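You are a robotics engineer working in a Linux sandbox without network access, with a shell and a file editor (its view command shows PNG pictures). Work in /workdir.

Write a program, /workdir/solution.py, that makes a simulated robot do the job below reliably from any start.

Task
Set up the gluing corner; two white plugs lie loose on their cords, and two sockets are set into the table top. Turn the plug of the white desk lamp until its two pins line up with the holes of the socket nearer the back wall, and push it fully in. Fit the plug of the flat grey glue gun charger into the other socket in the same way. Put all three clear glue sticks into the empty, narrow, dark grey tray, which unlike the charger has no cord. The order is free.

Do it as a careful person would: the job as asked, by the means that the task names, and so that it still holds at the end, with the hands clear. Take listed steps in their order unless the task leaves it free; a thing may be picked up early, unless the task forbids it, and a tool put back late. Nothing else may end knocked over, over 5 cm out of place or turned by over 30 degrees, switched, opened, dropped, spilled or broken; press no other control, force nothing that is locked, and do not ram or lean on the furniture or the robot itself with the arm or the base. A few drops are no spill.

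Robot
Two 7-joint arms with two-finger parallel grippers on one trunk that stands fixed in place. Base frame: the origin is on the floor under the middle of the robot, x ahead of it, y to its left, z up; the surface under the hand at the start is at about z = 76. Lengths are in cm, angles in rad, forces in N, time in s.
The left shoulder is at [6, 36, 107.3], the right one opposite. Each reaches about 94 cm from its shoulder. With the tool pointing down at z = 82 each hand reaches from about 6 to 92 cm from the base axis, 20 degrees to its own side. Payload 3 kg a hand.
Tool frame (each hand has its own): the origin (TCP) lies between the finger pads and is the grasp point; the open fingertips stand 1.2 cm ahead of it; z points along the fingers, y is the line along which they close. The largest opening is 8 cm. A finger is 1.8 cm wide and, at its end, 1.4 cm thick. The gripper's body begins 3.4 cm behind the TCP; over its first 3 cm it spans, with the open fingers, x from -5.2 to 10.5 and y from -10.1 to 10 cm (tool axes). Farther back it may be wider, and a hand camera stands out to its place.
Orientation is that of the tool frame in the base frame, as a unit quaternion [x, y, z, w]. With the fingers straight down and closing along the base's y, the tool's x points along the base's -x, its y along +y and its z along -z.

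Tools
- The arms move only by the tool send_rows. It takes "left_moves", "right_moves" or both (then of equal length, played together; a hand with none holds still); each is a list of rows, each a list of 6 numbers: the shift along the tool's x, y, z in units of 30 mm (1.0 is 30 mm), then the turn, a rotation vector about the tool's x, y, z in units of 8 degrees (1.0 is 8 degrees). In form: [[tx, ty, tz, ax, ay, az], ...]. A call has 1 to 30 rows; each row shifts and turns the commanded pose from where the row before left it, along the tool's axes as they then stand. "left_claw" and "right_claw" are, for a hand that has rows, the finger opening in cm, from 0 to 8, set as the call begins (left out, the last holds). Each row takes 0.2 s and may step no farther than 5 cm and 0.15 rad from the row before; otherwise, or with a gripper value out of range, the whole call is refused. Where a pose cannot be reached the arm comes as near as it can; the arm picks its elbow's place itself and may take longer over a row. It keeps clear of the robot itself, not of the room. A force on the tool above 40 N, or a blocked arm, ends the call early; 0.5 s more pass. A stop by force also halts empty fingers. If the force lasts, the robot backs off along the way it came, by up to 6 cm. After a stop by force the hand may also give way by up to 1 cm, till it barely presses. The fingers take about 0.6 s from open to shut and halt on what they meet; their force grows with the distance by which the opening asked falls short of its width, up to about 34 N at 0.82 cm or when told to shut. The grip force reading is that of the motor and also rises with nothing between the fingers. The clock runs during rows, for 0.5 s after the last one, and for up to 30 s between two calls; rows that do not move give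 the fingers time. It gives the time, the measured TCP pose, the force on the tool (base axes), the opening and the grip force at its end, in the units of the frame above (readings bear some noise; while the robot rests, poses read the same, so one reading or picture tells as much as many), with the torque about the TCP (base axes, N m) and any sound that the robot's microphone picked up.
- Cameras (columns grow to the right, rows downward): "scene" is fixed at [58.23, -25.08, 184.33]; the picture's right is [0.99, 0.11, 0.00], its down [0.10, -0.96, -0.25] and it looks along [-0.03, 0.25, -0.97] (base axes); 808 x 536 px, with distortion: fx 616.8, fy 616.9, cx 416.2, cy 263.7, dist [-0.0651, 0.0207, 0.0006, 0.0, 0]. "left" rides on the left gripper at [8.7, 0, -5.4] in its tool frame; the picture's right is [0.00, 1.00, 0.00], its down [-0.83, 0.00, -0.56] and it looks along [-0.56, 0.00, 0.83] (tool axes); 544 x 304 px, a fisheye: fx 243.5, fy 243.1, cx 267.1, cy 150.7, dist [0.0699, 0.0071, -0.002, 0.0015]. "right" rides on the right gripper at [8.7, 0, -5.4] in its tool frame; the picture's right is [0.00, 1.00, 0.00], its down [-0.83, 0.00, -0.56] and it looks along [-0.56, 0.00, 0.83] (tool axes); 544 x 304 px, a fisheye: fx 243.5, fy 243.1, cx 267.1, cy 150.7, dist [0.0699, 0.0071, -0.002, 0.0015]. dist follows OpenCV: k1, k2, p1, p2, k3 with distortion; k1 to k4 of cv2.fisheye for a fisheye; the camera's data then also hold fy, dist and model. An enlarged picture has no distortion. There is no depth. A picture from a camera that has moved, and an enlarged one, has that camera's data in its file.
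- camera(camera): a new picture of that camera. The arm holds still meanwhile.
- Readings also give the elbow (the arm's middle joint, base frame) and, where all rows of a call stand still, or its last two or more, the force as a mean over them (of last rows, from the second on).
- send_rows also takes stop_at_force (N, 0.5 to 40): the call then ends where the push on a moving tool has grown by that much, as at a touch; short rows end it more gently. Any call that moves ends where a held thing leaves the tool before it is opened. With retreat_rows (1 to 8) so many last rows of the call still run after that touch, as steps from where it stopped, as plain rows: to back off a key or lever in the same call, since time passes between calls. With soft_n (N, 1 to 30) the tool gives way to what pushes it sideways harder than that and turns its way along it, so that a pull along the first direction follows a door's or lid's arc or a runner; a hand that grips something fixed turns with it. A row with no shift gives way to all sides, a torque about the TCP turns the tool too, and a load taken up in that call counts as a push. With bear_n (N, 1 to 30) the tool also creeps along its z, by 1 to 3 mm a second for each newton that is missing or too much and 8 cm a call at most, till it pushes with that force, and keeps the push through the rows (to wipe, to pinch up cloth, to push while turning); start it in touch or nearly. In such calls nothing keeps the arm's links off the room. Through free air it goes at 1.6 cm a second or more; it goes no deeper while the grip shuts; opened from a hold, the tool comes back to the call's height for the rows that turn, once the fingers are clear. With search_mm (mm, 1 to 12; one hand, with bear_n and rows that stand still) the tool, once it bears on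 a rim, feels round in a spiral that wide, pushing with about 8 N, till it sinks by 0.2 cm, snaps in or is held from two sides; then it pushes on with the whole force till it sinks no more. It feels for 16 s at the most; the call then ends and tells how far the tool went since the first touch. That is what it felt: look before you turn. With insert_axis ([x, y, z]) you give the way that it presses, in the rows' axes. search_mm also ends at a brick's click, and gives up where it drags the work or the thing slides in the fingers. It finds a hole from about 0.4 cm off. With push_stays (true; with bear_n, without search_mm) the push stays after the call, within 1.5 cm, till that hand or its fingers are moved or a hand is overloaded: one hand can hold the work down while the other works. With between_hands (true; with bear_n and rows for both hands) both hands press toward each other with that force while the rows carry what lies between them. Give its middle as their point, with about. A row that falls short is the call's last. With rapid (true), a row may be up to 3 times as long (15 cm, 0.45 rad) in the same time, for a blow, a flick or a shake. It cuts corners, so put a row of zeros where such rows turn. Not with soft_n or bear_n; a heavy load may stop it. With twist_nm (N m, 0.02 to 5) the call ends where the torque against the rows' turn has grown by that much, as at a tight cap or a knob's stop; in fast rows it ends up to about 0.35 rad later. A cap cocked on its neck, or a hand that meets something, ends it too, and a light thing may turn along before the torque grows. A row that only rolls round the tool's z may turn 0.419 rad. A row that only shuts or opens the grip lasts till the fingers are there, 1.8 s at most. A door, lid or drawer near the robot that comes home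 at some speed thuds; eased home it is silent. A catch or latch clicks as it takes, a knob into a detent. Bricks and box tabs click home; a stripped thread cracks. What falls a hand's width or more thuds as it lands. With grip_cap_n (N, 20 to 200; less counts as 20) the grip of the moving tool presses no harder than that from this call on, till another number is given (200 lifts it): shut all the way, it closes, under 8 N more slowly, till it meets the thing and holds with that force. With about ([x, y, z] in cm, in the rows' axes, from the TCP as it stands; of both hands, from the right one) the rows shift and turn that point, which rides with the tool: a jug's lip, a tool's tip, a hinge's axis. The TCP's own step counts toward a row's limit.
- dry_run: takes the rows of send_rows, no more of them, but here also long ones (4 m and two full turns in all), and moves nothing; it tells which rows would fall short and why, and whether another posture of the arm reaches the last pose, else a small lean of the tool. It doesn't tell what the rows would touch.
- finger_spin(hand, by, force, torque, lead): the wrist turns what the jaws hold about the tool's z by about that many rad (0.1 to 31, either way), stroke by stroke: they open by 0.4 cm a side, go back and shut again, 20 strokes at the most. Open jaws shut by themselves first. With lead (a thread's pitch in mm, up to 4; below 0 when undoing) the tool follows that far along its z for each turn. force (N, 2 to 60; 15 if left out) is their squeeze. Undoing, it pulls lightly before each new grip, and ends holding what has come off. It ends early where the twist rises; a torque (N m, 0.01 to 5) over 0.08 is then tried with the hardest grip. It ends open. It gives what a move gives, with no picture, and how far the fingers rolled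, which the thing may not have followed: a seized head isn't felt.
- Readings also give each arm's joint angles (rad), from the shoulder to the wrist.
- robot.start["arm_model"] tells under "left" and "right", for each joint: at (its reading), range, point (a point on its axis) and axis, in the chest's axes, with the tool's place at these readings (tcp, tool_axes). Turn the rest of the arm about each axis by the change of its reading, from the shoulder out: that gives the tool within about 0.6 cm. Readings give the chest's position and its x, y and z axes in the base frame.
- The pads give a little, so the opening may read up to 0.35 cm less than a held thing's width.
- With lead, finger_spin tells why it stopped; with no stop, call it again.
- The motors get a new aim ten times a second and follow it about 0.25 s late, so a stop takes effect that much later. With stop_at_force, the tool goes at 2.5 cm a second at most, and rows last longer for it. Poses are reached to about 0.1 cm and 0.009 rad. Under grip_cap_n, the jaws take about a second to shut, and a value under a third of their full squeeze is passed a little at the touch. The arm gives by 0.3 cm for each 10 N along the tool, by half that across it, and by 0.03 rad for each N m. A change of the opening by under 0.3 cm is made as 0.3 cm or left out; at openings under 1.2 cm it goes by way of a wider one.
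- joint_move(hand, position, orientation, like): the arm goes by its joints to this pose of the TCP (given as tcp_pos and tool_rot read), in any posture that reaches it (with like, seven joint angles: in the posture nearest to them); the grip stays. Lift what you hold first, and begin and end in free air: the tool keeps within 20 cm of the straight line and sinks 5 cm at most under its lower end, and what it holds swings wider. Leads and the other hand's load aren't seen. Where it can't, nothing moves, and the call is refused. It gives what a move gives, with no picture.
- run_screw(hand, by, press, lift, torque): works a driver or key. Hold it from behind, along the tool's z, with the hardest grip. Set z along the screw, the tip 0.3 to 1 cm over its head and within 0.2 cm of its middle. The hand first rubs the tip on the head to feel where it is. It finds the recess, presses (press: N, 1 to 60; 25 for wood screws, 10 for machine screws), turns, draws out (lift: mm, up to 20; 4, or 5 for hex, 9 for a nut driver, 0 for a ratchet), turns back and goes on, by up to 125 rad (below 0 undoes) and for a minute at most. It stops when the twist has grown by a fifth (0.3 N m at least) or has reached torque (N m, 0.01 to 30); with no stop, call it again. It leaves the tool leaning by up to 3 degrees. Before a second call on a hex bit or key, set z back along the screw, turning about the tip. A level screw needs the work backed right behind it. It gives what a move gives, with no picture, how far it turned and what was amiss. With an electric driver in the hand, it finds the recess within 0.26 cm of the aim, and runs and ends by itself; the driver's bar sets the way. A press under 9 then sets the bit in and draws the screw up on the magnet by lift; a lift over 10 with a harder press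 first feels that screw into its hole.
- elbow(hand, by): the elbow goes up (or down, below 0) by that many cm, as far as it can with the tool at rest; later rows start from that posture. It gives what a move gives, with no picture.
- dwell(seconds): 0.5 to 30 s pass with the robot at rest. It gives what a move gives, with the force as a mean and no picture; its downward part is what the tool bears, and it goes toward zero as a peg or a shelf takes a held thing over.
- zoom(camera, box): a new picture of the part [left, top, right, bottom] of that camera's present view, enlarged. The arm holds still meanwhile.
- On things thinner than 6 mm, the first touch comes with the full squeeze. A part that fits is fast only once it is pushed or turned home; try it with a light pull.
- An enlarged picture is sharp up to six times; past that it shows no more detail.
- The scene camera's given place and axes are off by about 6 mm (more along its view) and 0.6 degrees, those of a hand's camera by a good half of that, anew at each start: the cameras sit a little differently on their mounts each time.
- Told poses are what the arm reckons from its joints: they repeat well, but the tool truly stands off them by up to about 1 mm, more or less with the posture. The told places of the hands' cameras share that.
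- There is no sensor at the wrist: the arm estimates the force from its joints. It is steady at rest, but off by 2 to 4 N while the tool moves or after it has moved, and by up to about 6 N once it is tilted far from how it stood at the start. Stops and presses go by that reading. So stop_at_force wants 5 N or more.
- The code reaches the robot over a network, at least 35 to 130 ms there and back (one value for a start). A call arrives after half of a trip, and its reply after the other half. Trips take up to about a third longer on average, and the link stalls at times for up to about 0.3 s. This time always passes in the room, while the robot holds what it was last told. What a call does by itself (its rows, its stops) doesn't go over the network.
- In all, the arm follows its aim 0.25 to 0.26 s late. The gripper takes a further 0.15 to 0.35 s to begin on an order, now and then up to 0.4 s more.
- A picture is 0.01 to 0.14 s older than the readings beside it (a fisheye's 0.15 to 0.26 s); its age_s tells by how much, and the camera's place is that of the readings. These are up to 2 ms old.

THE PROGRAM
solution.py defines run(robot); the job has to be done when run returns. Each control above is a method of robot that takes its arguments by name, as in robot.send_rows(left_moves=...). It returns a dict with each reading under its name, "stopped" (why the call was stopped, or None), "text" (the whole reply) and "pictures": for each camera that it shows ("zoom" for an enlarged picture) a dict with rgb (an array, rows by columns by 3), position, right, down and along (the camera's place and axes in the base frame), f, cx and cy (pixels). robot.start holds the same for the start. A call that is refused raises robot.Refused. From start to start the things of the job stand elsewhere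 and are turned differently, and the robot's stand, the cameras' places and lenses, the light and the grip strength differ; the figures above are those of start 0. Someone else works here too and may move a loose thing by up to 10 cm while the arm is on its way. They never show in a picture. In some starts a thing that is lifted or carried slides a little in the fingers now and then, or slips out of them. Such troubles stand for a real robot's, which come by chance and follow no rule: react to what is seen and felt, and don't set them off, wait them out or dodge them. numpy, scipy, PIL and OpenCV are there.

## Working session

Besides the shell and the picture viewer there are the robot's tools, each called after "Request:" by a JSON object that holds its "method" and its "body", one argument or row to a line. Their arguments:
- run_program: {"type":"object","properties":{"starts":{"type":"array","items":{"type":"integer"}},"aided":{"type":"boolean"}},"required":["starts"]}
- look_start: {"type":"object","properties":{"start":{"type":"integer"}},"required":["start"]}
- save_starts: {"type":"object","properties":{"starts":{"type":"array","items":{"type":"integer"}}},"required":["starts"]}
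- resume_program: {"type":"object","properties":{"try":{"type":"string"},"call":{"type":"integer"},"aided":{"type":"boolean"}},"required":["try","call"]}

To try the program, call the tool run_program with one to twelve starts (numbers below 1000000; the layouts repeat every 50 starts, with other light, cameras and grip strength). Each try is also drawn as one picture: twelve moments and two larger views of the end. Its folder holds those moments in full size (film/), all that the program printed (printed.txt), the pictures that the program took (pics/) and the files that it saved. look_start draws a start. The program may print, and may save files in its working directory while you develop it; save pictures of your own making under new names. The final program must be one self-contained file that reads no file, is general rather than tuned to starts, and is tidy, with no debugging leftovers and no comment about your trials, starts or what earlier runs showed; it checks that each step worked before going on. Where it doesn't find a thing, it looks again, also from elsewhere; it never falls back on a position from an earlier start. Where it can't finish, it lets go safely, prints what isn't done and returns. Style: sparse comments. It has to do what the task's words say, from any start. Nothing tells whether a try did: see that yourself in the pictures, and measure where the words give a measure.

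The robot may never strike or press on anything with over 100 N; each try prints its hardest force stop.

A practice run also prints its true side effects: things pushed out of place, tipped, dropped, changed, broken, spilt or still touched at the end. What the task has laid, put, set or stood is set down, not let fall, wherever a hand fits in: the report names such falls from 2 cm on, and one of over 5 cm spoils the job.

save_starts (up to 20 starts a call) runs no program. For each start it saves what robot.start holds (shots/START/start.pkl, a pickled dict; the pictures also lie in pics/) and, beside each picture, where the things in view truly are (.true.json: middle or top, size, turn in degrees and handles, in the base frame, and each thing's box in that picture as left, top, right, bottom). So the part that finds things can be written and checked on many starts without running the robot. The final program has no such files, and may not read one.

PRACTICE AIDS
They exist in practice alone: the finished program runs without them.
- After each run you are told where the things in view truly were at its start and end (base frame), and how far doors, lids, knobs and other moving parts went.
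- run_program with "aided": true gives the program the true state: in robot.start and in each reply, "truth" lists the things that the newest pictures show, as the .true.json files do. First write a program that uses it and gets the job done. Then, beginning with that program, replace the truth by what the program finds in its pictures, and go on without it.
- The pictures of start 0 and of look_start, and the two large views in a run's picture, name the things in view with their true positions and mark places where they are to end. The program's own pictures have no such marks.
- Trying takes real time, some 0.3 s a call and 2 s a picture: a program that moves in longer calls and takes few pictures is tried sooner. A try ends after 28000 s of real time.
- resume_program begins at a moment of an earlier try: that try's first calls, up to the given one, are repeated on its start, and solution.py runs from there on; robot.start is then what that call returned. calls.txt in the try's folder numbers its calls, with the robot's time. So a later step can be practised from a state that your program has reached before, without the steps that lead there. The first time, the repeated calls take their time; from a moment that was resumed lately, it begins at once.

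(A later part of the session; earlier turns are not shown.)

```bash
cd /workdir && cat src/h_plan.py
```

```text
# ---------------------------------------------------------------- planning

BLOCKED = 50.0
HOVER = 7.0
TRANSIT_Z = TABLE_Z + 17


class Block:
    """An upright box, its upright edges rounded, that the arms keep clear of."""

    def __init__(self, pose, low, high, rounding=0.0):
        self.pose = Pose(pose.world(np.add(low, high) / 2), pose.frame)
        self.half, self.rounding = np.subtract(high, low) / 2, rounding

    def distance(self, points):
        x, y, z = np.moveaxis(np.abs(self.pose.local(points)) - self.half, -1, 0)
        x, y = x + self.rounding, y + self.rounding
        flat = np.hypot(np.maximum(x, 0), np.maximum(y, 0)) + np.minimum(np.maximum(x, y), 0) - self.rounding
        return np.hypot(np.maximum(flat, 0), np.maximum(z, 0)) + np.minimum(np.maximum(flat, z), 0)


def clearance(blocks, centres, radii):
    """The least gap between each set of spheres and the table or a block."""
    gaps = centres[..., 2] - TABLE_Z
    for block in blocks:
        gaps = np.minimum(gaps, block.distance(centres))
    return gaps - radii


def hand_cost(blocks, centres, frames, gap, load=None):
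    """Grows as the hand comes near something, and is huge where it would touch."""
    balls, radii, body = hand_spheres(gap)
    if load is not None:
        balls = np.concatenate([np.broadcast_to(balls, (len(load), *balls.shape)), load[..., :3]], 1)
        radii = np.concatenate([radii, load[0, :, 3]])
    gaps = clearance(blocks, balls @ inv(frames) + centres[:, None], radii)
    return crowding(gaps[:, :body].min(1), 1.5) + crowding(gaps[:, body:].min(1), 0.4)


def crowding(gap, wanted):
    return 2 * np.maximum(1 - gap / wanted, 0) ** 2 + (gap < 0) * (BLOCKED - 20 * gap)


def play(chain, joints, paths, blocks, gap, load=None):
    """Runs paths through the arm model; returns their costs and the postures they end in."""
    effort, risk, miss = np.zeros((3, len(paths)))
    for leg, (a, b) in enumerate(zip(paths.swapaxes(0, 1)[:-1], paths.swapaxes(0, 1)[1:])):
        for point in np.linspace(a, b, step_count(a, b, 4.0, 0.22) + 1)[1:]:
            frames, before = waypoint_frame(point), joints
            joints, error = chain.track(joints, point[:, :3], frames)
            effort += np.abs(joints - before) @ [1, 1, 1, 1, 0.6, 0.6, 0.4]
            miss = np.maximum(miss, error)
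            if leg:
                cost = hand_cost(blocks, point[:, :3], frames, gap, load if leg < paths.shape[1] - 2 else None)
                risk = np.maximum(risk, cost + crowding(clearance(blocks, *chain.links(joints)).min(1), 2.5))
    limit = np.minimum(joints - chain.low, chain.high - joints).min(1)
    return 0.1 * effort + risk + 6 * np.maximum(0.25 - limit, 0) + (miss > 0.4) * (BLOCKED + miss), joints


def both_ways(turn):
    turn = wrap(turn)
    return turn, turn - 2 * np.pi * np.where(turn < 0, -1, 1)


def wrist_change(chain, starts, ends):
    """Roughly how far the last joint turns between two waypoints."""
    swing = bearing(ends[..., :3] - chain.shoulder) - bearing(starts[..., :3] - chain.shoulder)
    return wrap(swing) - (ends[..., 5] - starts[..., 5])


def routes(chain, joints, starts, goals, heights, blocks, gap, load=None):
    """The best way from each start to its goal: up, across and down. Returns costs, postures, paths.

    An empty hand may turn either way round; a loaded one turns as its goal says."""
    options, extra = [], []
    turns = goals[:, 5] - starts[:, 5]
    turns = both_ways(turns) if load is None else [turns]
    for turn, (rank, height), inward in itertools.product(turns, enumerate(heights), (0, 1)):
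        end = goals.copy()
        end[:, 5] = starts[:, 5] + turn
        up, over = starts.copy(), end.copy()
        up[:, 2] = np.maximum(starts[:, 2], height)
        over[:, 2] = np.maximum(end[:, 2], height)
        via = (up + over) / 2
        if inward:
            out = via[:, :2] - chain.shoulder[:2]
            via[:, :2] = chain.shoulder[:2] + unit(out) * np.clip(norm(out) - 6, 45, 62 if load is None else 90)[:, None]
            via[:, 5] = over[:, 5] if load is None else via[:, 5]
        options.append(np.stack([starts, up, via, over, end], 1))
        extra.append(np.full(len(starts), 0.3 * rank + 0.3 * inward))
    paths, costs = np.concatenate(options), np.concatenate(extra)
    owner = np.tile(np.arange(len(starts)), len(options))
    ends = joints[owner]
    likely = chain.overturn(ends[:, 6] + wrist_change(chain, paths[:, 0], paths[:, -1])) < 1.0
    costs[~likely] = np.inf
    if likely.any():
        played, ends[likely] = play(chain, ends[likely], paths[likely], blocks, gap,
                                    None if load is None else load[owner[likely]])
        costs[likely] += played
    best = costs.reshape(len(options), -1).argmin(0) * len(starts) + np.arange(len(starts))
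    return costs[best], ends[best], paths[best]


class Goal(Pose):
    """A place for a thing and the turn that leads there.

    A plug's goal has the seat that it leads to and, if the plug is pivoted there, the way the tool's x must face."""

    def __init__(self, pose, cost, turn, seat=None, facing=(0, 0, 0)):
        super().__init__(pose.centre, pose.frame)
        self.cost, self.turn, self.seat, self.facing = cost, turn, seat, np.array(facing, float)


def goals_at(thing, pose, cost=0.0):
    turns = both_ways(bearing(pose.frame[:, 0]) - bearing(thing.frame[:, 0]))
    return [Goal(pose, cost + 0.1 * turn ** 2, turn) for turn in turns]


def gathered(things, *names):
    return [np.array([getattr(thing, name) for thing in things], float) for name in names]


class Handling:
    """How a kind of thing is held: grasps in its own frame, finger openings, covering spheres, carrying heights."""

    def __init__(self, grasps, opening, release, spheres, lifts):
        self.grasps, self.opening, self.release = grasps, opening, release
        self.spheres, self.lifts = np.array(spheres, float), lifts

    def load(self, centres, frames):
        """The covering spheres in the tool frames of these grasps."""
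        balls = (self.spheres[:, :3] - centres[:, None]) @ frames
        return np.concatenate([balls, np.broadcast_to(self.spheres[:, 3:], (*balls.shape[:2], 1))], -1)


def tip_depth(pitch):
    """How far the fingertips reach below the TCP when the tool leans."""
    return 1.2 * np.cos(pitch) + 0.9 * abs(np.sin(pitch))


def pinches(axes, pitches, offsets, offset_cost, height):
    """Grasps along level axes of a thing, the TCP's height given by lean and offset; their score is a cost."""
    return [Pose(heading(axis) * offset + UP * height(pitch, offset), tool_frame(axis + flip, pitch),
                 1.5 * pitch ** 2 + offset_cost * abs(offset) ** 3)
            for axis in np.radians(axes) for flip in (0, np.pi) for pitch in np.radians(pitches) for offset in offsets]


PLUG_SPHERES = [(0, 0, 0, 2.3), (0, 0, -2.2, 0.9), (0, -2.8, 0.15, 0.5)]
PLUG = Handling(pinches([90], (-30, -20, -10, 0, 10, 18, 25, 32, 39, 45, 51), (-1.5, -1.1, -0.6, 0, 0.6, 1.1, 1.5),
                        1.5, lambda pitch, offset: 0.7 - 0.25 * abs(offset)), 5.8, 4.8, PLUG_SPHERES, (82.5, 85.5))
PLUG_CORNERS = Handling(pinches([32, 45, 57, 90, 123, 135, 148], (0, 20, 32, 42, 52), (-1.0, 0, 1.0),
                                1.0, lambda pitch, offset: 0.4), 7.0, 7.0, PLUG_SPHERES, (80.5, 83.5))
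STICK = Handling(pinches([0], (-15, 0, 15, 30, 42), (-3.5, -2, 0, 2, 3.5), 0.06,
                         lambda pitch, offset: tip_depth(pitch) - 0.22),
                 2.6, 1.2, [(x, 0, 0, 0.4) for x in (-4.7, -2.3, 2.3, 4.7)], (81.3, 85.0, 92.0))
CHARGER = Handling(pinches([0], (-15, 0, 15, 30, 42), (-3.5, -2, 0, 2, 3.5), 0.04,
                           lambda pitch, offset: tip_depth(pitch) - 0.5),
                   8.0, 7.8, [(x, y, 0, 1.0) for x in (-5, 0, 5) for y in (-2.4, 2.4)], (80.5, 83.5))
LEANS = np.radians(np.arange(-24, 46, 3.0))


def stretch_cost(spare):
    cost = 2 * np.maximum(1 - spare / 4, 0) ** 2 + 6 * np.maximum(1 - spare / 0.9, 0) ** 2
    return np.where(spare > -0.2, cost, np.inf)


def standing_cost(arm, blocks, centres, frames, gap):
    costs = stretch_cost(arm.chain.spare_reach(centres, frames))
    costs[frames[:, 2, 2] > -0.5] = np.inf
    near = costs < BLOCKED
    if near.any():
        costs[near] += hand_cost(blocks, centres[near], frames[near], gap)
    return costs


def lean_costs(arm, blocks, points, facing):
    """The tool's frames for all leans, facing one way, and the cost of each at each of some close points."""
    frames = tool_frame(np.full(len(LEANS), bearing(facing)), LEANS)
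    room = hand_cost(blocks, np.tile(points.mean(0), (len(LEANS), 1)), frames, PLUG.release)
    return frames, 1.5 * LEANS ** 2 + room + stretch_cost(arm.chain.spare_reach(points[:, None], frames))


def placings(arm, blocks, handling, grasps, starts, goals):
    """For each grasp, held at its start, and each goal: the cost of being there and the tool's waypoint."""
    centres, frames, costs, turns, facings = gathered(goals, "centre", "frame", "cost", "turn", "facing")
    grasp_centres, grasp_frames = gathered(grasps, "centre", "frame")
    centres, frames = centres + turned(frames, grasp_centres[:, None]), frames @ grasp_frames[:, None]
    places = waypoint(centres, frames)
    places[..., 5] = starts[:, 5:] + turns + wrap(places[..., 5] - starts[:, 5:] - turns)
    wrist = arm.joints[6] + wrist_change(arm.chain, arm.point, starts)
    middle = (arm.chain.low[6] + arm.chain.high[6]) / 2
    wrist = (middle + wrap(wrist - middle))[:, None] + wrist_change(arm.chain, starts[:, None], places)
    costs = np.where((dot(frames[..., 0], facings) >= 0) & (arm.chain.overturn(wrist) < 0.7), costs, np.inf)
    for k, goal in enumerate(goals):
        if goal.facing.any():
            costs[:, k] += lean_costs(arm, blocks, goal.seat.world(grasp_centres), goal.facing)[1].min(1)
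    open_ = costs < BLOCKED
    costs[open_] += standing_cost(arm, blocks, centres[open_] + 0.4 * UP, frames[open_], handling.release)
    return costs, places


def pairings(arm, blocks, handling, thing, goals, skew=0.0):
    """The grasps that can be taken, with their waypoints, and their costs and waypoints at each goal."""
    centres, frames, costs = gathered(handling.grasps, "centre", "frame", "score")
    centres, frames = thing.world(centres), yawed(skew) @ thing.frame @ frames
    costs += standing_cost(arm, blocks, centres, frames, handling.opening)
    open_ = np.flatnonzero(costs < BLOCKED)
    if not len(open_):
        return [], np.zeros((0, 6)), np.zeros((0, len(goals))), None
    grasps, picks = [handling.grasps[k] for k in open_], waypoint(centres[open_], frames[open_])
    there, places = placings(arm, blocks, handling, grasps, picks, goals)
    return grasps, picks, costs[open_, None] + there, places


Plan = collections.namedtuple("Plan", "cost arm handling grasp skew goal")


def plan_move(arms, blocks, handling, thing, goals, skews=(0.0,), limit=BLOCKED):
    """The best plan for moving a thing, or None. Fingers that close at a skew turn the thing square."""
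    best = Plan(limit, None, None, None, None, None)
    for skew, arm in itertools.product(skews, arms):
        grasps, picks, costs, places = pairings(arm, blocks, handling, thing, goals, skew)
        costs = costs + 20 * skew ** 2 + (skew != 0)
        order = np.argsort(costs, axis=None)
        for first in range(0, min(240, len(order)), 40):
            g, k = np.unravel_index(order[first:first + 40], costs.shape)
            hopeful = costs[g, k] + 0.5 < best.cost
            if not hopeful.any():
                break
            g, k = g[hopeful], k[hopeful]
            used, which = np.unique(g, return_inverse=True)
            coming, joints, _ = plan_travel(arm, blocks, picks[used], handling.opening)
            total = costs[g, k] + coming[which]
            open_ = total < best.cost
            if not open_.any():
                continue
            g, k = g[open_], k[open_]
            load = handling.load(*gathered([grasps[i] for i in g], "centre", "frame"))
            total = total[open_] + routes(arm.chain, joints[which[open_]], picks[g], places[g, k], handling.lifts,
                                          blocks, handling.release, load)[0]
            i = total.argmin()
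            if total[i] < best.cost:
                best = Plan(total[i], arm, handling, grasps[g[i]], skew, goals[k[i]])
    return best if best.arm else None


def plan_carry(arm, blocks, handling, grasp, goals):
    """The best goal for a thing that is held, and the path of the tool there."""
    (costs,), (ends,) = placings(arm, blocks, handling, [grasp], arm.point[None], goals)
    k = np.argsort(costs)[:32]
    k = k[costs[k] < BLOCKED]
    if not len(k):
        return None, None
    load = np.repeat(handling.load(grasp.centre[None], grasp.frame[None]), len(k), 0)
    ways, _, paths = routes(arm.chain, np.tile(arm.joints, (len(k), 1)), np.tile(arm.point, (len(k), 1)),
                            ends[k], handling.lifts, blocks, handling.release, load)
    best = (costs[k] + ways).argmin()
    if costs[k[best]] + ways[best] > 20: dump("carry", joints=arm.joints, name=arm.name, tool=arm.pose, path=paths[best], load=load[0], blocks=[(b.pose, b.half, b.rounding) for b in blocks])  # dbg
    note("carry cost", costs[k[best]], ways[best], "turn", np.degrees(paths[best, -1, 5] - paths[best, 0, 5]))  # dbg
    return (goals[k[best]], paths[best]) if costs[k[best]] + ways[best] < BLOCKED else (None, None)


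def plan_press(arm, blocks, point):
    """The tool's pose with its shut fingertips on a point, and the place of their lowest edge in its frame."""
    azimuths, leans = (part.ravel() for part in np.meshgrid(np.arange(24) * np.pi / 12, np.radians(np.arange(-20, 61, 10))))
    frames, tips = tool_frame(azimuths, leans), np.stack([-0.8 * np.sign(leans), 0 * leans, 0 * leans + 1.2], -1)
    centres = point - turned(frames, tips)
    costs = leans ** 2 + standing_cost(arm, blocks, centres - 0.5 * UP, frames, 0.0)
    k = np.argsort(costs)[:40]
    costs = costs[k] + plan_travel(arm, blocks, waypoint(centres[k] + 3 * UP, frames[k]), 0.0)[0]
    best = k[costs.argmin()]
    return (Pose(centres[best], frames[best]), tips[best]) if costs.min() < BLOCKED else (None, None)


def plan_travel(arm, blocks, targets, gap):
    """Costs, end postures and paths of the empty hand going to each of these waypoints."""
    near = norm((targets[:, :3] - arm.pose.centre)[:, :2]).min() < 6
    heights = (TABLE_Z + 9, TRANSIT_Z) if near else (TRANSIT_Z, TRANSIT_Z + 9)
    return routes(arm.chain, np.tile(arm.joints, (len(targets), 1)), np.tile(arm.point, (len(targets), 1)),
                  targets, heights, blocks, gap)
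```

```bash
cd /workdir && cat src/i_scene.py
```

```text
# ---------------------------------------------------------------- the scene

PLUGS = ("lamp", "charger")
CABINET_Z = TABLE_Z + 12


class Survey(list):
    """Pictures from one camera, to which a closer one is added where they show a place badly."""

    def __init__(self, camera, views):
        super().__init__(views)
        self.camera = camera

    def showing(self, point, radius, detail=0.1):
        def margin(view):
            px = view.project(point)
            return min(np.minimum(px, view.size - px).min() * view.pixel(point), radius)
        view = max(self, key=lambda view: margin(view) - 20 * view.pixel(point))
        if margin(view) < min(radius, margin(self[0]) - 1) or view.pixel(point) > detail:
            if margin(self[0]) > 0 and self.camera:
                view = self.camera.zoom(point, radius)
                self.append(view)
        return view


def flat_gap(pose, half, points):
    """Level distance of points from a thing's footprint."""
    return box_distance(((points - pose.centre) @ yawed(bearing(pose.frame[:, 0])))[..., :2], half[:2])


class Scene:
    """What is known of the table: its frame lies at the far socket, x toward the wall."""

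    def __init__(self, table):
        self.place(table)
        self.tray = None
        self.devices, self.plugs, self.cords, self.windings, self.sticks = {}, {}, {}, {}, []
        self.homes, self.mirages = {}, []

    def place(self, table):
        self.table = table
        self.sockets = {"lamp": table, "charger": Pose(table.world([-SOCKET_SPACING, 0, 0]), table.frame)}

    def seated(self, name):
        return name in self.homes and self.plugs.get(name) is self.homes[name]

    def area(self):
        """Points spread over the part of the table where the work lies."""
        u, v = np.meshgrid(np.arange(-76, 9, 2.0), np.arange(-12, 63, 2.0))
        return self.table.world(np.stack([u, v, 0 * u], -1)[(u < -24) | (v < 35)])

    def on_table(self, points, margin):
        u, v, _ = np.moveaxis(self.table.local(points), -1, 0)
        return (u > -72 - margin) & (u < 7.5 + margin) & (v > -8 - margin) & ((u < -22) | (v < 35))

    def outlet(self, name):
        return self.devices[name].world(OUTLET[name]) if name in self.devices else None

    def blocks(self, *without):
        table = self.table
        blocks = [Block(table, (8.5, -100, -5), (30, 100, 100)),
                  Block(table, (-37, -100, -50), (10, -14.5, 12)),
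                  Block(table, (-9, -50, 0), (9, -19, 40)),
                  Block(table, (-16, 37, -1), (8, 75, 13)),
                  Block(table, (-61, 55.5, -1), (-52, 73, 13))]
        blocks += [Block(socket, (-4.2, -4.2, -1), (4.2, 4.2, 0)) for socket in self.sockets.values()]
        if "lamp" in self.devices:
            lamp = self.devices["lamp"]
            blocks += [Block(lamp, (-8, -8, 0), (8, 8, 3.0), 8), Block(lamp, (-1.6, -1.6, 0), (1.6, 1.6, 42), 1.6),
                       Block(lamp, (-3, -32, 33), (12, 3, 45))]
        if "charger" in self.devices and "charger" not in without:
            blocks.append(Block(self.devices["charger"], -CHARGER_HALF, CHARGER_HALF + [0, 0, 0.3]))
        if self.tray and "tray" not in without:
            blocks.append(Block(self.tray, -TRAY_HALF, TRAY_HALF))
        return blocks + [Block(plug, (-1.8, -2.8, -3), PLUG_HALF, 0.5) for name, plug in self.plugs.items()
                         if name + " plug" not in without]

    def floor(self, points):
        """The height of what a plug would stand on at these places."""
        plates = np.min([flat_gap(socket, PLATE_HALF, points) for socket in self.sockets.values()], 0)
        return np.where(plates < 0, PLATE_Z, TABLE_Z)

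    def doubt(self, thing):
        """How often a closer look has shown nothing at this thing's place."""
        return sum(norm((thing.centre - place)[:2]) < 2.5 for place in self.mirages)

    def vacant(self, blocks, point, radius):
        point = np.r_[point[:2], TABLE_Z + 0.5]
        return self.on_table(point, -radius) and min(block.distance(point) for block in blocks) > radius

    def read_furniture(self, views):
        top = table_view(views, self.table, TABLE_Z + 1, 0.2)
        boxes = box_candidates(top, self.on_table(top.grid(), 2))
        trays = [fit_rims(views.showing(box.centre, 8), box, TRAY_RIMS, 1.0) for box in boxes[:2]
                 if box.dark > 0.45 and box.score > 0.5]
        self.tray = next((tray for tray in trays if tray.score > 0.2), None)
        self.devices = {}
        for floor, across in ((TABLE_Z, (-14, 45)), (CABINET_Z, (-45, -10))):
            top = table_view(views, self.table, floor + 2, 0.2, (-50, 9), across)
            lamp = find_lamp(top)
            if lamp and "lamp" not in self.devices:
                self.devices["lamp"] = lamp
        chargers = [fit_charger(views.showing(box.centre, 8), box) for box in boxes if box.dark < 0.55]
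        note("boxes", [(round(float(b.score), 2), round(float(b.dark), 2)) for b in boxes], [t.score for t in trays], [c.score for c in chargers])  # dbg
        charger = max(chargers, key=lambda charger: charger.score, default=None)
        if charger and charger.score > 0.8:
            self.devices["charger"] = charger

    def plugs_in(self, views):
        """What looks like a plug in the overhead pictures; a seated one is given its seat's pose."""
        top = table_view(views, self.table, TABLE_Z + 3.3, 0.12, (-62, 9), (-14, 38))
        for name, socket in self.sockets.items():
            if name in self.homes and fit_plugged(views.showing(socket.centre, 5), socket).score < 0.22:
                del self.homes[name]
        found = list(self.homes.values())
        for guess in plug_candidates(top, self.on_table(top.grid(), 3), 7):
            if all(norm((guess.centre - other.centre)[:2]) > 2.5 for other in found):
                plug = fit_plug(views.showing(guess.centre, 4), guess.centre, 0.8, self.floor)
                if plug.score > 0.25 and all(norm(plug.centre - other.centre) > 2.5 for other in found):
                    found.append(Pose(plug.centre, plug.frame, plug.score + 0.5 * guess.score - 0.15 * self.doubt(plug)))
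        found = sorted(found, key=lambda plug: -plug.score)[:4]
        return [plug for plug in found if plug.score > found[0].score - 0.45]

    def read_plugs(self, views):
        """Finds the plugs and tells them apart by following their cords."""
        found = self.plugs_in(views)
        top = table_view(views, self.table, TABLE_Z + 1, 0.08, (-66, 9), (-14, 40))
        maps, grid = cord_maps(top), top.grid()
        covered = ~self.on_table(grid, -0.5)
        if "charger" in self.devices:
            covered |= flat_gap(self.devices["charger"], CHARGER_HALF, grid) < 0.4
        for plug in found:
            covered |= flat_gap(plug, PLUG_HALF, views[0].at_height(grid, plug.centre[2])) < 0.6
        options = {name: [(-21.0, None, None)] for name in PLUGS}
        for plug in found:
            steps = trace_cord(top, maps, covered, plug.world(SLEEVE_END), -plug.frame[:, 1], 25)
            for name in PLUGS:
                outlet = self.outlet(name)
                score, path = (-10.0, np.zeros((0, 3))) if outlet is None else cord_to(
                    steps, views[0].at_height(outlet, top.origin[2]), CORD_LENGTH[name])
                score = max(score, -15) + 25 * (min(plug.score, 0.95) - 0.85) - 5 * max(self.drag(name, plug) - 5, 0)
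                if name in self.plugs and norm((plug.centre - self.plugs[name].centre)[:2]) < 2.5:
                    score += 3 + (plug is self.homes.get(name)) * (8 if len(self.homes) == 1 else 100)
                options[name].append((score, plug, path))
        note("plugs", [(self.table.local(p.centre)[:2].round().tolist(), round(p.score, 2), round(a[0], 1), round(b[0], 1), len(a[2]) / 2, len(b[2]) / 2) for p, a, b in zip(found, options["lamp"][1:], options["charger"][1:])])  # dbg
        pair = max((pair for pair in itertools.product(*options.values())
                    if pair[0][1] is None or pair[0][1] is not pair[1][1]), key=lambda pair: pair[0][0] + pair[1][0])
        self.plugs = {name: plug for name, (_, plug, _) in zip(PLUGS, pair) if plug}
        self.cords = {name: path for name, (_, plug, path) in zip(PLUGS, pair) if plug}
        for name, plug in self.plugs.items():
            way = np.concatenate([[-plug.frame[:, 1]], self.cords[name] - plug.centre])
            self.windings[name] = wrap(np.diff(bearing(way))).sum()
        note("windings", {k: round(np.degrees(w)) for k, w in self.windings.items()})  # dbg

    def winding(self, name, plug, goal=None):
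        """How far the cord runs round its plug, from the sleeve on, now or after the move to a goal."""
        outlet = self.outlet(name)
        if outlet is None:
            return 0.0
        known, chord = self.windings[name], bearing(outlet - plug.centre)
        winding = known + wrap(chord - bearing(plug.frame[:, 0]) + np.pi / 2 - known)
        return winding + (0 if goal is None else wrap(bearing(outlet - goal.centre) - chord) - goal.turn)

    def drag(self, name, plug):
        """How far the cord would have to drag its device for the plug to stand at this pose."""
        outlet = self.outlet(name)
        return 0.0 if outlet is None else max(norm(plug.world([0, -5.3, 0]) - outlet) + 2.5 - CORD_LENGTH[name], 0)

    def bare(self, points):
        """Where nothing known lies on the table."""
        free = self.on_table(points, 1.0)
        things = [(self.tray, TRAY_HALF), (self.devices.get("charger"), CHARGER_HALF)]
        things += [(plug, PLUG_HALF + 1) for plug in self.plugs.values()]
        things += [(socket, PLATE_HALF) for socket in self.sockets.values()]
        for thing, half in things:
            if thing:
                free &= flat_gap(thing, half, points) > 0.7
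        if "lamp" in self.devices:
            free &= norm((points - self.devices["lamp"].centre)[..., :2]) > 9.5
        cords = np.concatenate([np.zeros((1, 3)), *self.cords.values()])
        return free & (cKDTree(cords[:, :2]).query(points[..., :2], distance_upper_bound=2)[0] > 1.2)

    def sticks_in(self, top, views, count):
        """Likely sticks lying in a top view, the surest first."""
        sticks = []
        for guess in stick_candidates(top, self.bare(top.grid()), np.radians(np.arange(0, 180, 2.5)), count):
            stick = fit_stick(views.showing(guess.centre, 7), guess)
            line = stick.world(np.outer(np.arange(-4, 5), [1, 0, 0]))
            stick.score *= min(guess.score / 0.55, 1) * min(self.bare(line).mean() + 0.35, 1) * 0.7 ** self.doubt(stick)
            if self.tray and flat_gap(self.tray, TRAY_HALF, line).max() < 2.2:
                stick.score *= 0.6
            sticks.append(stick)
        note("sticks", [(self.table.local(s.centre)[:2].round(1).tolist(), round(float(s.score), 2)) for s in sticks])  # dbg
        return sorted((stick for stick in sticks if stick.score > 0.45), key=lambda stick: -stick.score)

    def read_sticks(self, views):
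        top = table_view(views, self.table, TABLE_Z + STICK_RADIUS, 0.1, (-76, -24), (-12, 64))
        self.sticks = self.sticks_in(top, views, 8)
```

```bash
cd /workdir && cat src/j_job.py
```

```text
# ---------------------------------------------------------------- the job

PIN_ENDS = np.array([0, 0, -2.9])
AT_EDGE = np.array([-4.75, 0, -0.45])
STICK_COUNT = 3


def tool_error(arm, target):
    return norm(arm.pose.centre - target.centre), norm(rotvec(arm.pose.frame.T @ target.frame))


def squared(plug):
    """The plug without a roll that is too small to be measured."""
    x = plug.frame[:, 0]
    roll = np.clip(np.arcsin(x[2]), -0.12, 0.12)
    return Pose(plug.centre, rot(unit(np.cross(UP, x)) * roll) @ plug.frame, plug.score)


class Load:
    """A thing in a hand: its pose in the tool frame, and where it was picked up."""

    def __init__(self, plan, held, blocks):
        self.arm, self.handling, self.held, self.blocks = plan.arm, plan.handling, held, blocks
        self.origin, self.wrist = self.pose, self.arm.joints[6]

    @property
    def pose(self):
        return self.arm.pose.carrying(self.held)

    def tool_at(self, pose):
        return pose.carrying(self.held.inverse())

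    def route(self, goals):
        goal, path = plan_carry(self.arm, self.blocks, self.handling, self.held.inverse(), goals)
        if not goal:
            raise Setback("the thing cannot be carried there in this grasp")
        return goal, path

    def carry(self, path, height, shift=0.0):
        """Follows a planned path, but ends above its goal."""
        path = path.copy()
        path[-1, :3] += height * UP + shift
        path[-2, :2], path[-2, 2] = path[-1, :2], max(path[-2:, 2])
        if not self.arm.follow(path, pace=0.6):
            raise Setback("the thing slipped or was held back")


class Job:
    def __init__(self, robot):
        self.rig = Rig(robot)
        self.scene = self.load = None
        self.stowed, self.failures = 0, collections.Counter()
        self.handlings = {name: copy.deepcopy(PLUG) for name in PLUGS}
        self.bad_windings = {name: [] for name in PLUGS}

    # -- getting about

    def travel(self, arm, target, claw=None, without=()):
        gap = arm.gap if claw is None else claw
        costs, _, paths = plan_travel(arm, self.scene.blocks(*without), waypoint(target.centre, target.frame)[None], gap)
        note("travel", arm.name, target.centre, costs[0])  # dbg
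        if costs[0] >= BLOCKED:
            raise Setback("there is no clear way for the arm")
        if not arm.follow(paths[0], claw):
            raise Setback("the arm met something on its way")

    def park(self, arm, again=True):
        """Takes an arm to a place where it hides little from the overhead camera."""
        spots = [(40, 48, 106), (30, 56, 106), (42, 34, 108), (24, 62, 104), (48, 58, 108), (32, 40, 108)]
        targets = np.array([(x, arm.side * y, z, 0, 0, np.pi + arm.side * 0.26) for x, y, z in spots])
        costs, joints, paths = plan_travel(arm, self.scene.blocks(), targets, arm.gap)
        centres, radii = arm.chain.links(joints)
        centres = np.concatenate([centres, targets[:, None, :3] + 6 * UP], 1)
        eye = self.rig.overhead.wide.position
        rays = unit(self.scene.area() - eye)
        offside = norm(np.cross((centres - eye)[:, :, None], rays))
        hidden = (offside < np.r_[radii + 1, 11][:, None]).any(1).mean(1)
        best = (costs + 60 * hidden + 0.1 * np.arange(len(spots))).argmin()
        if costs[best] > 5 or hidden[best] > 0.02: note("park", arm.name, best, costs, hidden)  # dbg
        if norm(targets[best, :3] - arm.pose.centre) > 1.5 and (costs[best] >= BLOCKED or not arm.follow(paths[best])):
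            if again:
                arm.unwind()
                self.park(arm, False)

    def settle(self, arm, target):
        for _ in range(2):
            if norm(arm.pose.centre - target.centre) > 0.08 or tool_error(arm, target)[1] > 0.015:
                arm.go(target.centre, target.frame, pace=0.5)

    # -- looking

    def find_table(self):
        camera = self.rig.overhead
        for attempt in range(3):
            for guess in table_candidates([camera.picture()])[:1 + attempt]:
                view = camera.zoom(guess.world([-SOCKET_SPACING / 2, 0, 0]), 17)
                far, near = (fit_socket(view, socket, 1.2) for socket in Scene(guess).sockets.values())
                note("table", guess.score, far.score, near.score)  # dbg
                if min(far.score, near.score) > 0.25 and far.score + near.score > 0.85:
                    self.scene = Scene(Pose(far.centre, yawed(bearing(far.centre - near.centre))))
                    return
            for arm in self.rig.arms:
                arm.go([38 - 4 * attempt, arm.side * (46 + 8 * attempt), 108])
        raise Setback("the sockets cannot be seen")

    def measure_sockets(self):
        """Places the sockets by the hand camera, and corrects the overhead camera by them."""
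        arm, scene = self.rig.arms[0], self.scene
        middle = scene.table.world([-SOCKET_SPACING / 2, 0, 0])
        out = bearing(middle - arm.chain.shoulder)
        self.travel(arm, Pose(middle - 9 * heading(out) + 18 * UP, tool_frame(out + np.pi, -0.35)), 6.0)
        arm.camera.calibrate()
        found = [fit_socket(arm.camera.zoom(socket.centre, 8), socket, 3.0) for socket in scene.sockets.values()]
        note("sockets", [s.score for s in found])  # dbg
        check("socket", found[0].centre), check("socket", found[1].centre)  # dbg
        if min(socket.score for socket in found) < 0.3:
            return
        camera = self.rig.overhead
        seen = camera.present().project([socket.centre for socket in scene.sockets.values()])
        real = np.array([socket.centre for socket in found])
        scale = np.array([0.6, 0.6, 1.0, 0.01, 0.01, 0.01])

        def misfit(x):
            view = camera.wide.corrected(*np.split(x * scale, 2))
            return np.r_[(view.project(real) - seen).ravel() * view.pixel(middle) / 0.1, x]

        camera.shift, camera.turn = np.split(optimize.least_squares(misfit, np.zeros(6)).x * scale, 2)
        frame = yawed(bearing(real[0] - real[1]))
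        scene.place(Pose(real.mean(0) + frame[:, 0] * SOCKET_SPACING / 2, frame))

    def survey(self):
        for arm in self.rig.arms:
            self.park(arm)
        camera = self.rig.overhead
        views = Survey(camera, camera.tiles(self.scene.area(), 0.08))
        self.scene.read_furniture(views)
        self.scene.read_plugs(views)
        for name, plug in self.scene.plugs.items(): check(name + " plug", plug.world([0, 0, -0.95]), plug.frame)  # dbg
        if self.stowed < STICK_COUNT:
            self.scene.read_sticks(views)
        dump("survey", views=list(views), scene=self.scene)  # dbg

    def look_at_plug(self, arm, plug):
        arm.camera.calibrate()
        view = arm.camera.zoom(plug.centre, 6)
        dump("plug", view=view, plug=plug, scene=self.scene)  # dbg
        found = fit_plug(view, plug.centre, 1.6, self.scene.floor, bearing(plug.frame[:, 0]))
        for socket in self.scene.sockets.values():
            if norm((socket.centre - plug.centre)[:2]) < 2:
                plugged = fit_plugged(view, socket)
                found = plugged if plugged.score > found.score - 0.05 else found
        note("plug seen", found.centre - plug.centre, found.score, np.degrees(found.tilt))  # dbg
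        check("plug", found.world([0, 0, -0.95]), found.frame)  # dbg
        if found.score < 0.3:
            self.scene.mirages.append(plug.centre)
            raise Setback("the plug is not where it was")
        return squared(found)

    def look_at_held_plug(self):
        arm, held = self.load.arm, self.load.held
        if not 3.1 < arm.gap < 3.9:
            raise Setback("the plug is not squarely in the fingers")
        view = arm.camera.zoom(self.load.pose.centre, 3.8)
        floor = float(self.scene.floor(self.load.pose.centre)) + 0.1
        dump("held", view=view, tool=arm.pose, held=held, floor=floor, gap=arm.gap)  # dbg
        self.load.held = fit_held_plug(view, arm.pose, held, floor)
        note("held", self.load.held.centre, "was", held.centre, np.degrees(rotvec(self.load.held.frame @ held.frame.T)), self.load.held.score)  # dbg
        check("plug", self.load.pose.world([0, 0, -0.95]), self.load.pose.frame)  # dbg

    def look_at_stick(self, arm, stick):
        arm.camera.calibrate()
        views = Survey(None, [arm.camera.zoom(stick.centre, 10)])
        dump("stick", view=views[0], stick=stick, scene=self.scene)  # dbg
        top = TopView(views, stick.centre, 0.0, (-11, 11), (-11, 11), 0.1)
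        found = [other for other in self.scene.sticks_in(top, views, 3) if segment_gap(other, stick) < 2]
        if not found:
            self.scene.mirages.append(stick.centre)
            raise Setback("the glue stick is not where it was")
        check("stick", found[0].centre, found[0].frame)  # dbg
        return found[0]

    # -- handling

    def take(self, thing, choose, look, without=()):
        """Goes over a thing, looks at it again and grasps it; returns the plan."""
        looked = False
        for _ in range(4):
            plan = choose(thing)
            if plan is None:
                raise Setback("no grasp was found")
            arm, tool = plan.arm, thing.carrying(plan.grasp)
            tool.frame = yawed(plan.skew) @ tool.frame
            note("plan", arm.name, plan.cost, "grasp", plan.grasp.centre, np.degrees(np.arcsin(plan.grasp.frame[2, 0])), "skew", np.degrees(plan.skew), "goal", self.scene.table.local(plan.goal.centre), "turn", np.degrees(plan.goal.turn))  # dbg
            shift, turn = tool_error(arm, tool.raised(HOVER))
            if looked and shift < 3 and turn < 0.5:
                break
            for other in self.rig.arms:
                if other is not arm and other.pose.centre[2] < TABLE_Z + 27:
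                    self.park(other)
            self.travel(arm, tool.raised(HOVER), plan.handling.opening, without)
            thing, looked = look(arm, thing), True
        else:
            raise Setback("the thing keeps moving")
        arm.go(tool.centre + 3 * UP, tool.frame, plan.handling.opening)
        reached = arm.go(tool.centre, tool.frame, pace=0.4, stop_at_force=12)
        if not reached and arm.pose.centre[2] > tool.centre[2] + 0.5:
            raise Setback("the fingers came down on something")
        arm.grip(0)
        self.load = Load(plan, arm.pose.inverse().carrying(tool.carrying(plan.grasp.inverse())),
                         self.scene.blocks(*without))
        return plan

    def let_go(self):
        load, self.load = self.load, None
        load.arm.grip(load.handling.release)
        load.arm.go(load.arm.pose.centre + HOVER * UP, pace=0.5)

    def set_down(self, goals):
        """Leaves the thing in hand on the table, at the best of some places."""
        _, path = self.load.route(goals)
        self.load.carry(path, 0.8)
        self.load.arm.go(path[-1, :3], pace=0.3, stop_at_force=10)
        self.let_go()

    def recover(self):
        """Puts back what a hand still holds, and lifts the hands off the table."""
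        load = self.load
        if load and load.arm.gap > 0.25:
            arm = load.arm
            if norm(load.pose.centre - load.origin.centre) > 0.5:
                back = min(goals_at(load.pose, load.origin), key=lambda goal: abs(arm.joints[6] - load.wrist - goal.turn))
                try:
                    return self.set_down([back])
                except Setback:
                    arm.go(arm.pose.centre + (load.origin.centre - load.pose.centre)[2] * UP, pace=0.3, stop_at_force=10)
            self.let_go()
        self.load = None
        for arm in self.rig.arms:
            if arm.pose.centre[2] < TABLE_Z + 8:
                arm.go(arm.pose.centre + HOVER * UP, pace=0.5)

    # -- plugs

    def plug_goals(self, name, plug):
        """The ways for a plug into its socket: upright, a little aslant, or pivoted at the plate's edge first."""
        scene, goals = self.scene, []
        socket = scene.sockets[name]
        outward, across, _ = socket.frame.T
        for quarter in (np.pi / 2, -np.pi / 2):
            seat = Pose(socket.world(SEATED), socket.frame @ yawed(quarter), 1.0)

            def pitched(pitch, pins):
                frame = rot(-across * pitch) @ seat.frame
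                return Pose(pins - frame @ PIN_ENDS, frame)

            for way in goals_at(plug, seat, 0.4 * scene.drag(name, seat)):
                winding = scene.winding(name, plug, way)
                cost = way.cost + 2.5 * max(abs(winding) - 1.9, 0) ** 2
                cost += 8 * sum(abs(winding - bad) < 1 for bad in self.bad_windings[name])
                goals += [Goal(pitched(pitch, seat.world(PIN_ENDS)), cost + 20 * abs(pitch), way.turn, seat)
                          for pitch in (0, -0.09, 0.09)]
                goals += [Goal(pitched(pitch, socket.world(AT_EDGE)), cost + 3.5, way.turn, seat, facing)
                          for facing in (outward, -outward) for pitch in (0.25, 0.52)]
        return goals

    def handier_goals(self, arm, blocks, name, plug):
        """Places near a plug where it can be grasped squarely, even if its cord draws it part of the way back."""
        shifts = [np.zeros(3)] + [far * heading(way) for far in (3, 6, 9) for way in np.arange(8) * np.pi / 4]
        moves = sorted(itertools.product(shifts, np.radians(np.arange(-90, 91, 30))),
                       key=lambda move: norm(move[0]) + 4 * abs(move[1]))
        goals = []
        for shift, turn in moves:
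            poses = [Pose(plug.centre + share * shift, yawed(share * turn) @ plug.frame) for share in (0.55, 1)]
            if self.scene.drag(name, poses[1]) > 1 or not self.scene.vacant(blocks, poses[1].centre, 3.0):
                continue
            costs = []
            for pose in poses:
                if sum(costs) < BLOCKED:
                    costs.append(pairings(arm, blocks, PLUG, pose, self.plug_goals(name, pose))[2].min(initial=np.inf))
            if sum(costs) < BLOCKED:
                goals.append(Goal(poses[1], np.mean(costs) + 0.3 * norm(shift) + abs(turn) + 8, turn))
                if len(goals) == 24:
                    break
        return goals

    def plan_plug(self, blocks, name, plug):
        arms = self.rig.arms[:1]
        skews = np.radians([0, -11, 11, -22, 22])
        plan = plan_move(arms, blocks, self.handlings[name], plug, self.plug_goals(name, plug), skews)
        if plan and plan.cost < 22:
            return plan
        goals = self.handier_goals(arms[0], blocks, name, plug)
        return goals and plan_move(arms, blocks, PLUG_CORNERS, plug, goals, limit=plan.cost if plan else BLOCKED) or plan

    def connect(self, name):
        """Takes a plug to its socket and pushes it home."""
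        scene, own = self.scene, (name + " plug",)
        blocks = scene.blocks(*own)
        plan = self.take(squared(scene.plugs[name]), lambda plug: self.plan_plug(blocks, name, plug),
                         self.look_at_plug, own)
        arm, load = plan.arm, self.load
        if plan.handling is PLUG_CORNERS:
            return self.set_down([plan.goal])
        plan.grasp.score += 2
        self.look_at_held_plug()
        if norm(load.held.centre) > 2.2:
            raise Setback("the fingers hold the plug too near its edge")
        arm.go(arm.pose.centre + 2.5 * UP, pace=0.5)
        for _ in range(6):
            self.look_at_held_plug()
            goal, path = load.route(self.plug_goals(name, load.pose))
            scene.windings[name] = scene.winding(name, load.pose, goal)
            note("winding", np.degrees(scene.windings[name]), "pivot" if goal.facing.any() else "seat", "tilt", np.degrees(goal.tilt), "drag", scene.drag(name, goal))  # dbg
            if goal.facing.any():
                self.pivot(scene.sockets[name], goal, path)
            elif self.align(scene.sockets[name], goal, path) and self.insert(name, goal.seat):
                return
            arm.go(arm.pose.centre + 3 * UP, pace=0.3)
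        raise Setback("the pins do not find the holes")

    def pivot(self, socket, goal, path):
        """Turns the plug in the fingers: the plate's edge holds its pins back while the hand moves over them."""
        load, arm = self.load, self.load.arm
        load.carry(path, 2)
        self.look_at_held_plug()
        grasp, upright = load.held.inverse(), goal.seat.frame
        frames, costs = lean_costs(arm, load.blocks, goal.seat.world([grasp.centre]), goal.facing)
        start, end, slanted = arm.pose.frame, frames[costs.argmin()], load.pose.frame
        shares = np.linspace(0, 1, 7)[:, None]
        plugs = rot(shares * rotvec(upright @ slanted.T)) @ slanted
        pins = socket.world(AT_EDGE) + np.minimum(3 * shares, 1) * 0.7 * socket.frame[:, 0]
        path = waypoint(pins + plugs @ (grasp.centre - PIN_ENDS), rot(shares * rotvec(end @ start.T)) @ start)
        path = np.concatenate([[arm.point], path])
        path[:, 5] = np.unwrap(path[:, 5])
        arm.follow(path, pace=0.3)
        arm.nudge(np.zeros(3)); note("pivoted", arm.force, arm.pose.centre - path[-1, :3], "lean", np.degrees(np.arcsin([start[2, 0], end[2, 0]])))  # dbg
        load.held = arm.pose.inverse().carrying(Pose(arm.pose.centre - upright @ grasp.centre, upright))
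        arm.go(arm.pose.centre - 1.0 * socket.frame[:, 0], pace=0.3)

    def align(self, socket, goal, path):
        """Brings the pins just over the holes, as the hand camera sees both; False if the plug slipped too far."""
        load, arm = self.load, self.load.arm
        planned = load.tool_at(goal)
        lens = planned.world(arm.camera.place) - goal.centre
        ahead, lift = unit(lens * [1, 1, 0]), 5.0
        shadow = max(dot(lens, ahead) + (2 - dot(lens, ahead)) * (lens[2] + lift + 1.2) / (lens[2] + z) for z in (-1.2, 1.2))
        load.carry(path, lift, -ahead * np.clip(shadow + 2.7, 0, 5))
        view = arm.camera.zoom(socket.centre, 5.5)
        dump("socket", view=view, socket=socket)  # dbg
        found = fit_socket(view, socket, 0.8)
        note("socket seen", found.centre - socket.centre, np.degrees(rotvec(found.frame @ socket.frame.T))[2], found.score)  # dbg
        check("socket", found.centre)  # dbg
        shift = (found.centre - socket.centre) * (found.score > 0.3)
        goal.seat.centre += shift
        for height in (1.5, 0.5):
            self.look_at_held_plug()
            target = load.tool_at(goal)
            if norm(rotvec(target.frame.T @ planned.frame)) > 0.14:
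                return False
            target.frame = rot(rotvec(target.frame @ planned.frame.T) * [0.5, 0.5, 1]) @ planned.frame
            pins = goal.world(PIN_ENDS) + shift + (PIN_LENGTH + height) * UP
            target.centre = pins - target.frame @ load.held.world(PIN_ENDS)
            arm.go(target.centre, target.frame, pace=0.4)
        self.settle(arm, target)
        return True

    def push(self, arm, rest, limit):
        """Pushes down up to a force, giving way sideways, and eases off again; True if something snapped in."""
        aim, give, side, snapped = arm.pose.centre[2], 1 / 60, np.zeros(3), False
        for _ in range(14):
            push = arm.force - rest
            if push[2] > (15 if snapped else limit):
                break
            give *= 0.4 if dot(push, side) < -16 else 1
            side, step = push * [1, 1, 0], np.clip((36 - push[2]) / 30, 0.1, 0.4)
            reply = arm.nudge(np.clip(give * side, -0.2, 0.2) - step * UP)
            aim, snapped = aim - step, snapped or "snap" in reply["text"]
            note("push", arm.pose.centre[2], arm.force - rest, snapped)  # dbg
            if reply["stopped"]:
                return snapped
        arm.nudge((arm.pose.centre[2] - aim) * UP)
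        note("eased", arm.pose.centre[2], arm.force - rest)  # dbg
        return snapped

    def insert(self, name, seat):
        """Feels the pins into the holes and pushes the plug home; False if the holes were missed."""
        scene, load, arm = self.scene, self.load, self.load.arm
        depth = lambda: seat.centre[2] + PIN_LENGTH - load.pose.centre[2]
        arm.nudge(np.zeros(3))
        rest = arm.force
        heard = arm.nudge(-1.6 * UP, stop_at_force=10)["text"]
        note("touch", depth(), arm.force - rest)  # dbg
        if depth() < 0.45:
            heard += arm.send(np.zeros((2, 6)), bear_n=12, search_mm=5, insert_axis=(-UP @ arm.pose.frame).tolist())["text"]
            note("search", depth(), arm.force - rest)  # dbg
        straight = abs(load.held.inverse().centre[1]) < 0.9
        snapped = self.push(arm, rest, 0 if depth() < 0.35 else 33 if straight else 14) or "snap" in heard
        self.look_at_held_plug()
        reached = depth()
        note("end", reached, arm.force - rest, snapped)  # dbg
        if not snapped and reached < 0.5:
            return False
        self.let_go()
        scene.plugs[name] = seat.raised(max(PIN_LENGTH - reached, 0))
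        if (not snapped or reached < PIN_LENGTH - 0.22) and not self.press(arm, name, seat, snapped):
            self.bad_windings[name].append(scene.windings[name])
            raise Setback("the plug does not go fully in")
        scene.plugs[name] = scene.homes[name] = seat
        return True

    def press(self, arm, name, seat, snapped):
        """Pushes a plug that stands in its holes home with the shut fingertips; True if it got there."""
        top = seat.world(SEATED)
        tool, tip = plan_press(arm, self.scene.blocks(name + " plug"), top)
        if not tool:
            raise Setback("the top of the plug is out of reach")
        note("press lean", np.degrees(tool.tilt) - 180)  # dbg
        self.travel(arm, tool.raised(4), 0.0)
        self.settle(arm, tool.raised(PIN_LENGTH + 0.3))
        arm.nudge(np.zeros(3))
        rest = arm.force
        heard = arm.nudge(-(PIN_LENGTH + 0.3) * UP, stop_at_force=10)["text"]
        note("press touch", arm.pose.world(tip) - top, arm.force - rest)  # dbg
        snapped = self.push(arm, rest, 33) or snapped or "snap" in heard
        felt = arm.pose.world(tip)[2] - top[2]
        note("pressed", arm.pose.world(tip) - top, snapped)  # dbg
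        arm.go(arm.pose.centre + 2 * UP, pace=0.5)
        arm.go(arm.pose.centre + 5 * UP, claw=PLUG.opening, pace=0.5)
        seen = fit_plugged(arm.camera.zoom(top, 5), self.scene.sockets[name])
        note("press seen", seen.centre - seat.centre, seen.score); check("plug", seen.world([0, 0, -0.95]), seen.frame)  # dbg
        return seen.score > 0.25 and min(felt, seen.centre[2] - seat.centre[2]) < (0.25 if snapped else 0.12)

    # -- glue sticks

    def tray_goals(self, stick):
        tray = self.scene.tray
        local = [0, (-0.7, 0.7, 0)[self.stowed % 3], -0.3 + 0.75 * (self.stowed > 0)]
        return [goal for turn in (0, np.pi) for goal in goals_at(stick, Pose(tray.world(local), tray.frame @ yawed(turn)))]

    def stow(self, stick):
        scene = self.scene
        blocks = scene.blocks("tray")
        choose = lambda stick: plan_move(self.rig.arms, blocks, STICK, stick, self.tray_goals(stick))
        arm = self.take(stick, choose, self.look_at_stick, ("tray",)).arm
        load = self.load
        if not 0.25 < arm.gap < 1.0:
            raise Setback("the glue stick is not in the fingers")
        load.held.centre[1] = 0
        goal, path = load.route(self.tray_goals(load.pose))
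        load.carry(path, 3.5)
        view = arm.camera.zoom(scene.tray.centre, 11)
        dump("tray", view=view, tray=scene.tray, tool=arm.pose, held=load.held, scene=scene)  # dbg
        tray = fit_rims(view, scene.tray, TRAY_RIMS, 1.5)
        note("tray", tray.centre - scene.tray.centre, tray.score, arm.gap)  # dbg
        check("tray", tray.centre, tray.frame)  # dbg
        check("stick", load.pose.centre, load.pose.frame)  # dbg
        if not stands_out(view, tray, -arm.pose.frame[:, 0]):
            raise Setback("the tray is not where it was")
        target = load.tool_at(tray.carrying(scene.tray.inverse().carrying(goal)))
        scene.tray = tray
        self.settle(arm, target.raised(2.5))
        arm.go(target.centre, target.frame, pace=0.3, stop_at_force=10)
        self.let_go()
        dump("stowed", view=arm.camera.zoom(scene.tray.centre, 9), tray=tray, tool=arm.pose)  # dbg
        self.stowed += 1

    def stow_sticks(self):
        for stick in self.scene.sticks[:STICK_COUNT - self.stowed]:
            self.stow(stick)

    # -- the whole job

    def hindrance(self, name):
        """How much the other plug and its cord are in this one's way."""
        scene = self.scene
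        points = [point for other in scene.plugs if other != name and not scene.seated(other)
                  for point in (scene.plugs[other].centre, *scene.cords[other])]
        gaps = [norm((np.array(points) - place.centre)[:, :2]).min() if points else np.inf
                for place in (scene.sockets[name], scene.plugs[name])]
        return 0.8 * (gaps[0] < 3.5) + 0.5 * (gaps[1] < 3.5)

    def steps(self):
        """What can be done next, each with its rank and name."""
        scene = self.scene
        if self.stowed < STICK_COUNT and scene.sticks and scene.tray:
            yield 0.0, "sticks", self.stow_sticks
        for k, name in enumerate(PLUGS):
            if name in scene.plugs and not scene.seated(name):
                yield 0.1 + 0.1 * k + self.hindrance(name), name, functools.partial(self.connect, name)

    def undone(self):
        left = [f"the {name}'s plug is not in its socket" for name in PLUGS
                if not (self.scene and self.scene.seated(name))]
        return left + ["not all glue sticks are in the tray"] * (self.stowed < STICK_COUNT)

    def work(self):
        self.find_table()
        self.measure_sockets()
        self.survey()
        for _ in range(20):
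            steps = [(rank + 0.6 * self.failures[name], name, act) for rank, name, act in self.steps()
                     if self.failures[name] < 5]
            if not steps:
                break
            _, name, act = min(steps)
            note("STEP", name)  # dbg
            try:
                act()
            except Setback as setback:
                print(f"Setback ({name}): {setback}")
                note("SETBACK", setback)  # dbg
                self.failures[name] += 1
                self.recover()
                if self.failures[name] == 3:
                    for arm in self.rig.arms:
                        arm.unwind()
            self.survey()
        dump("final", view=self.rig.overhead.zoom(self.scene.table.world([-20, 10, 0]), 26))  # dbg


def run(robot):
    job = Job(robot)
    try:
        job.work()
    except Setback as setback:
        print("Giving up:", setback)
        job.recover()
    for line in job.undone():
        print("Not done:", line)
```

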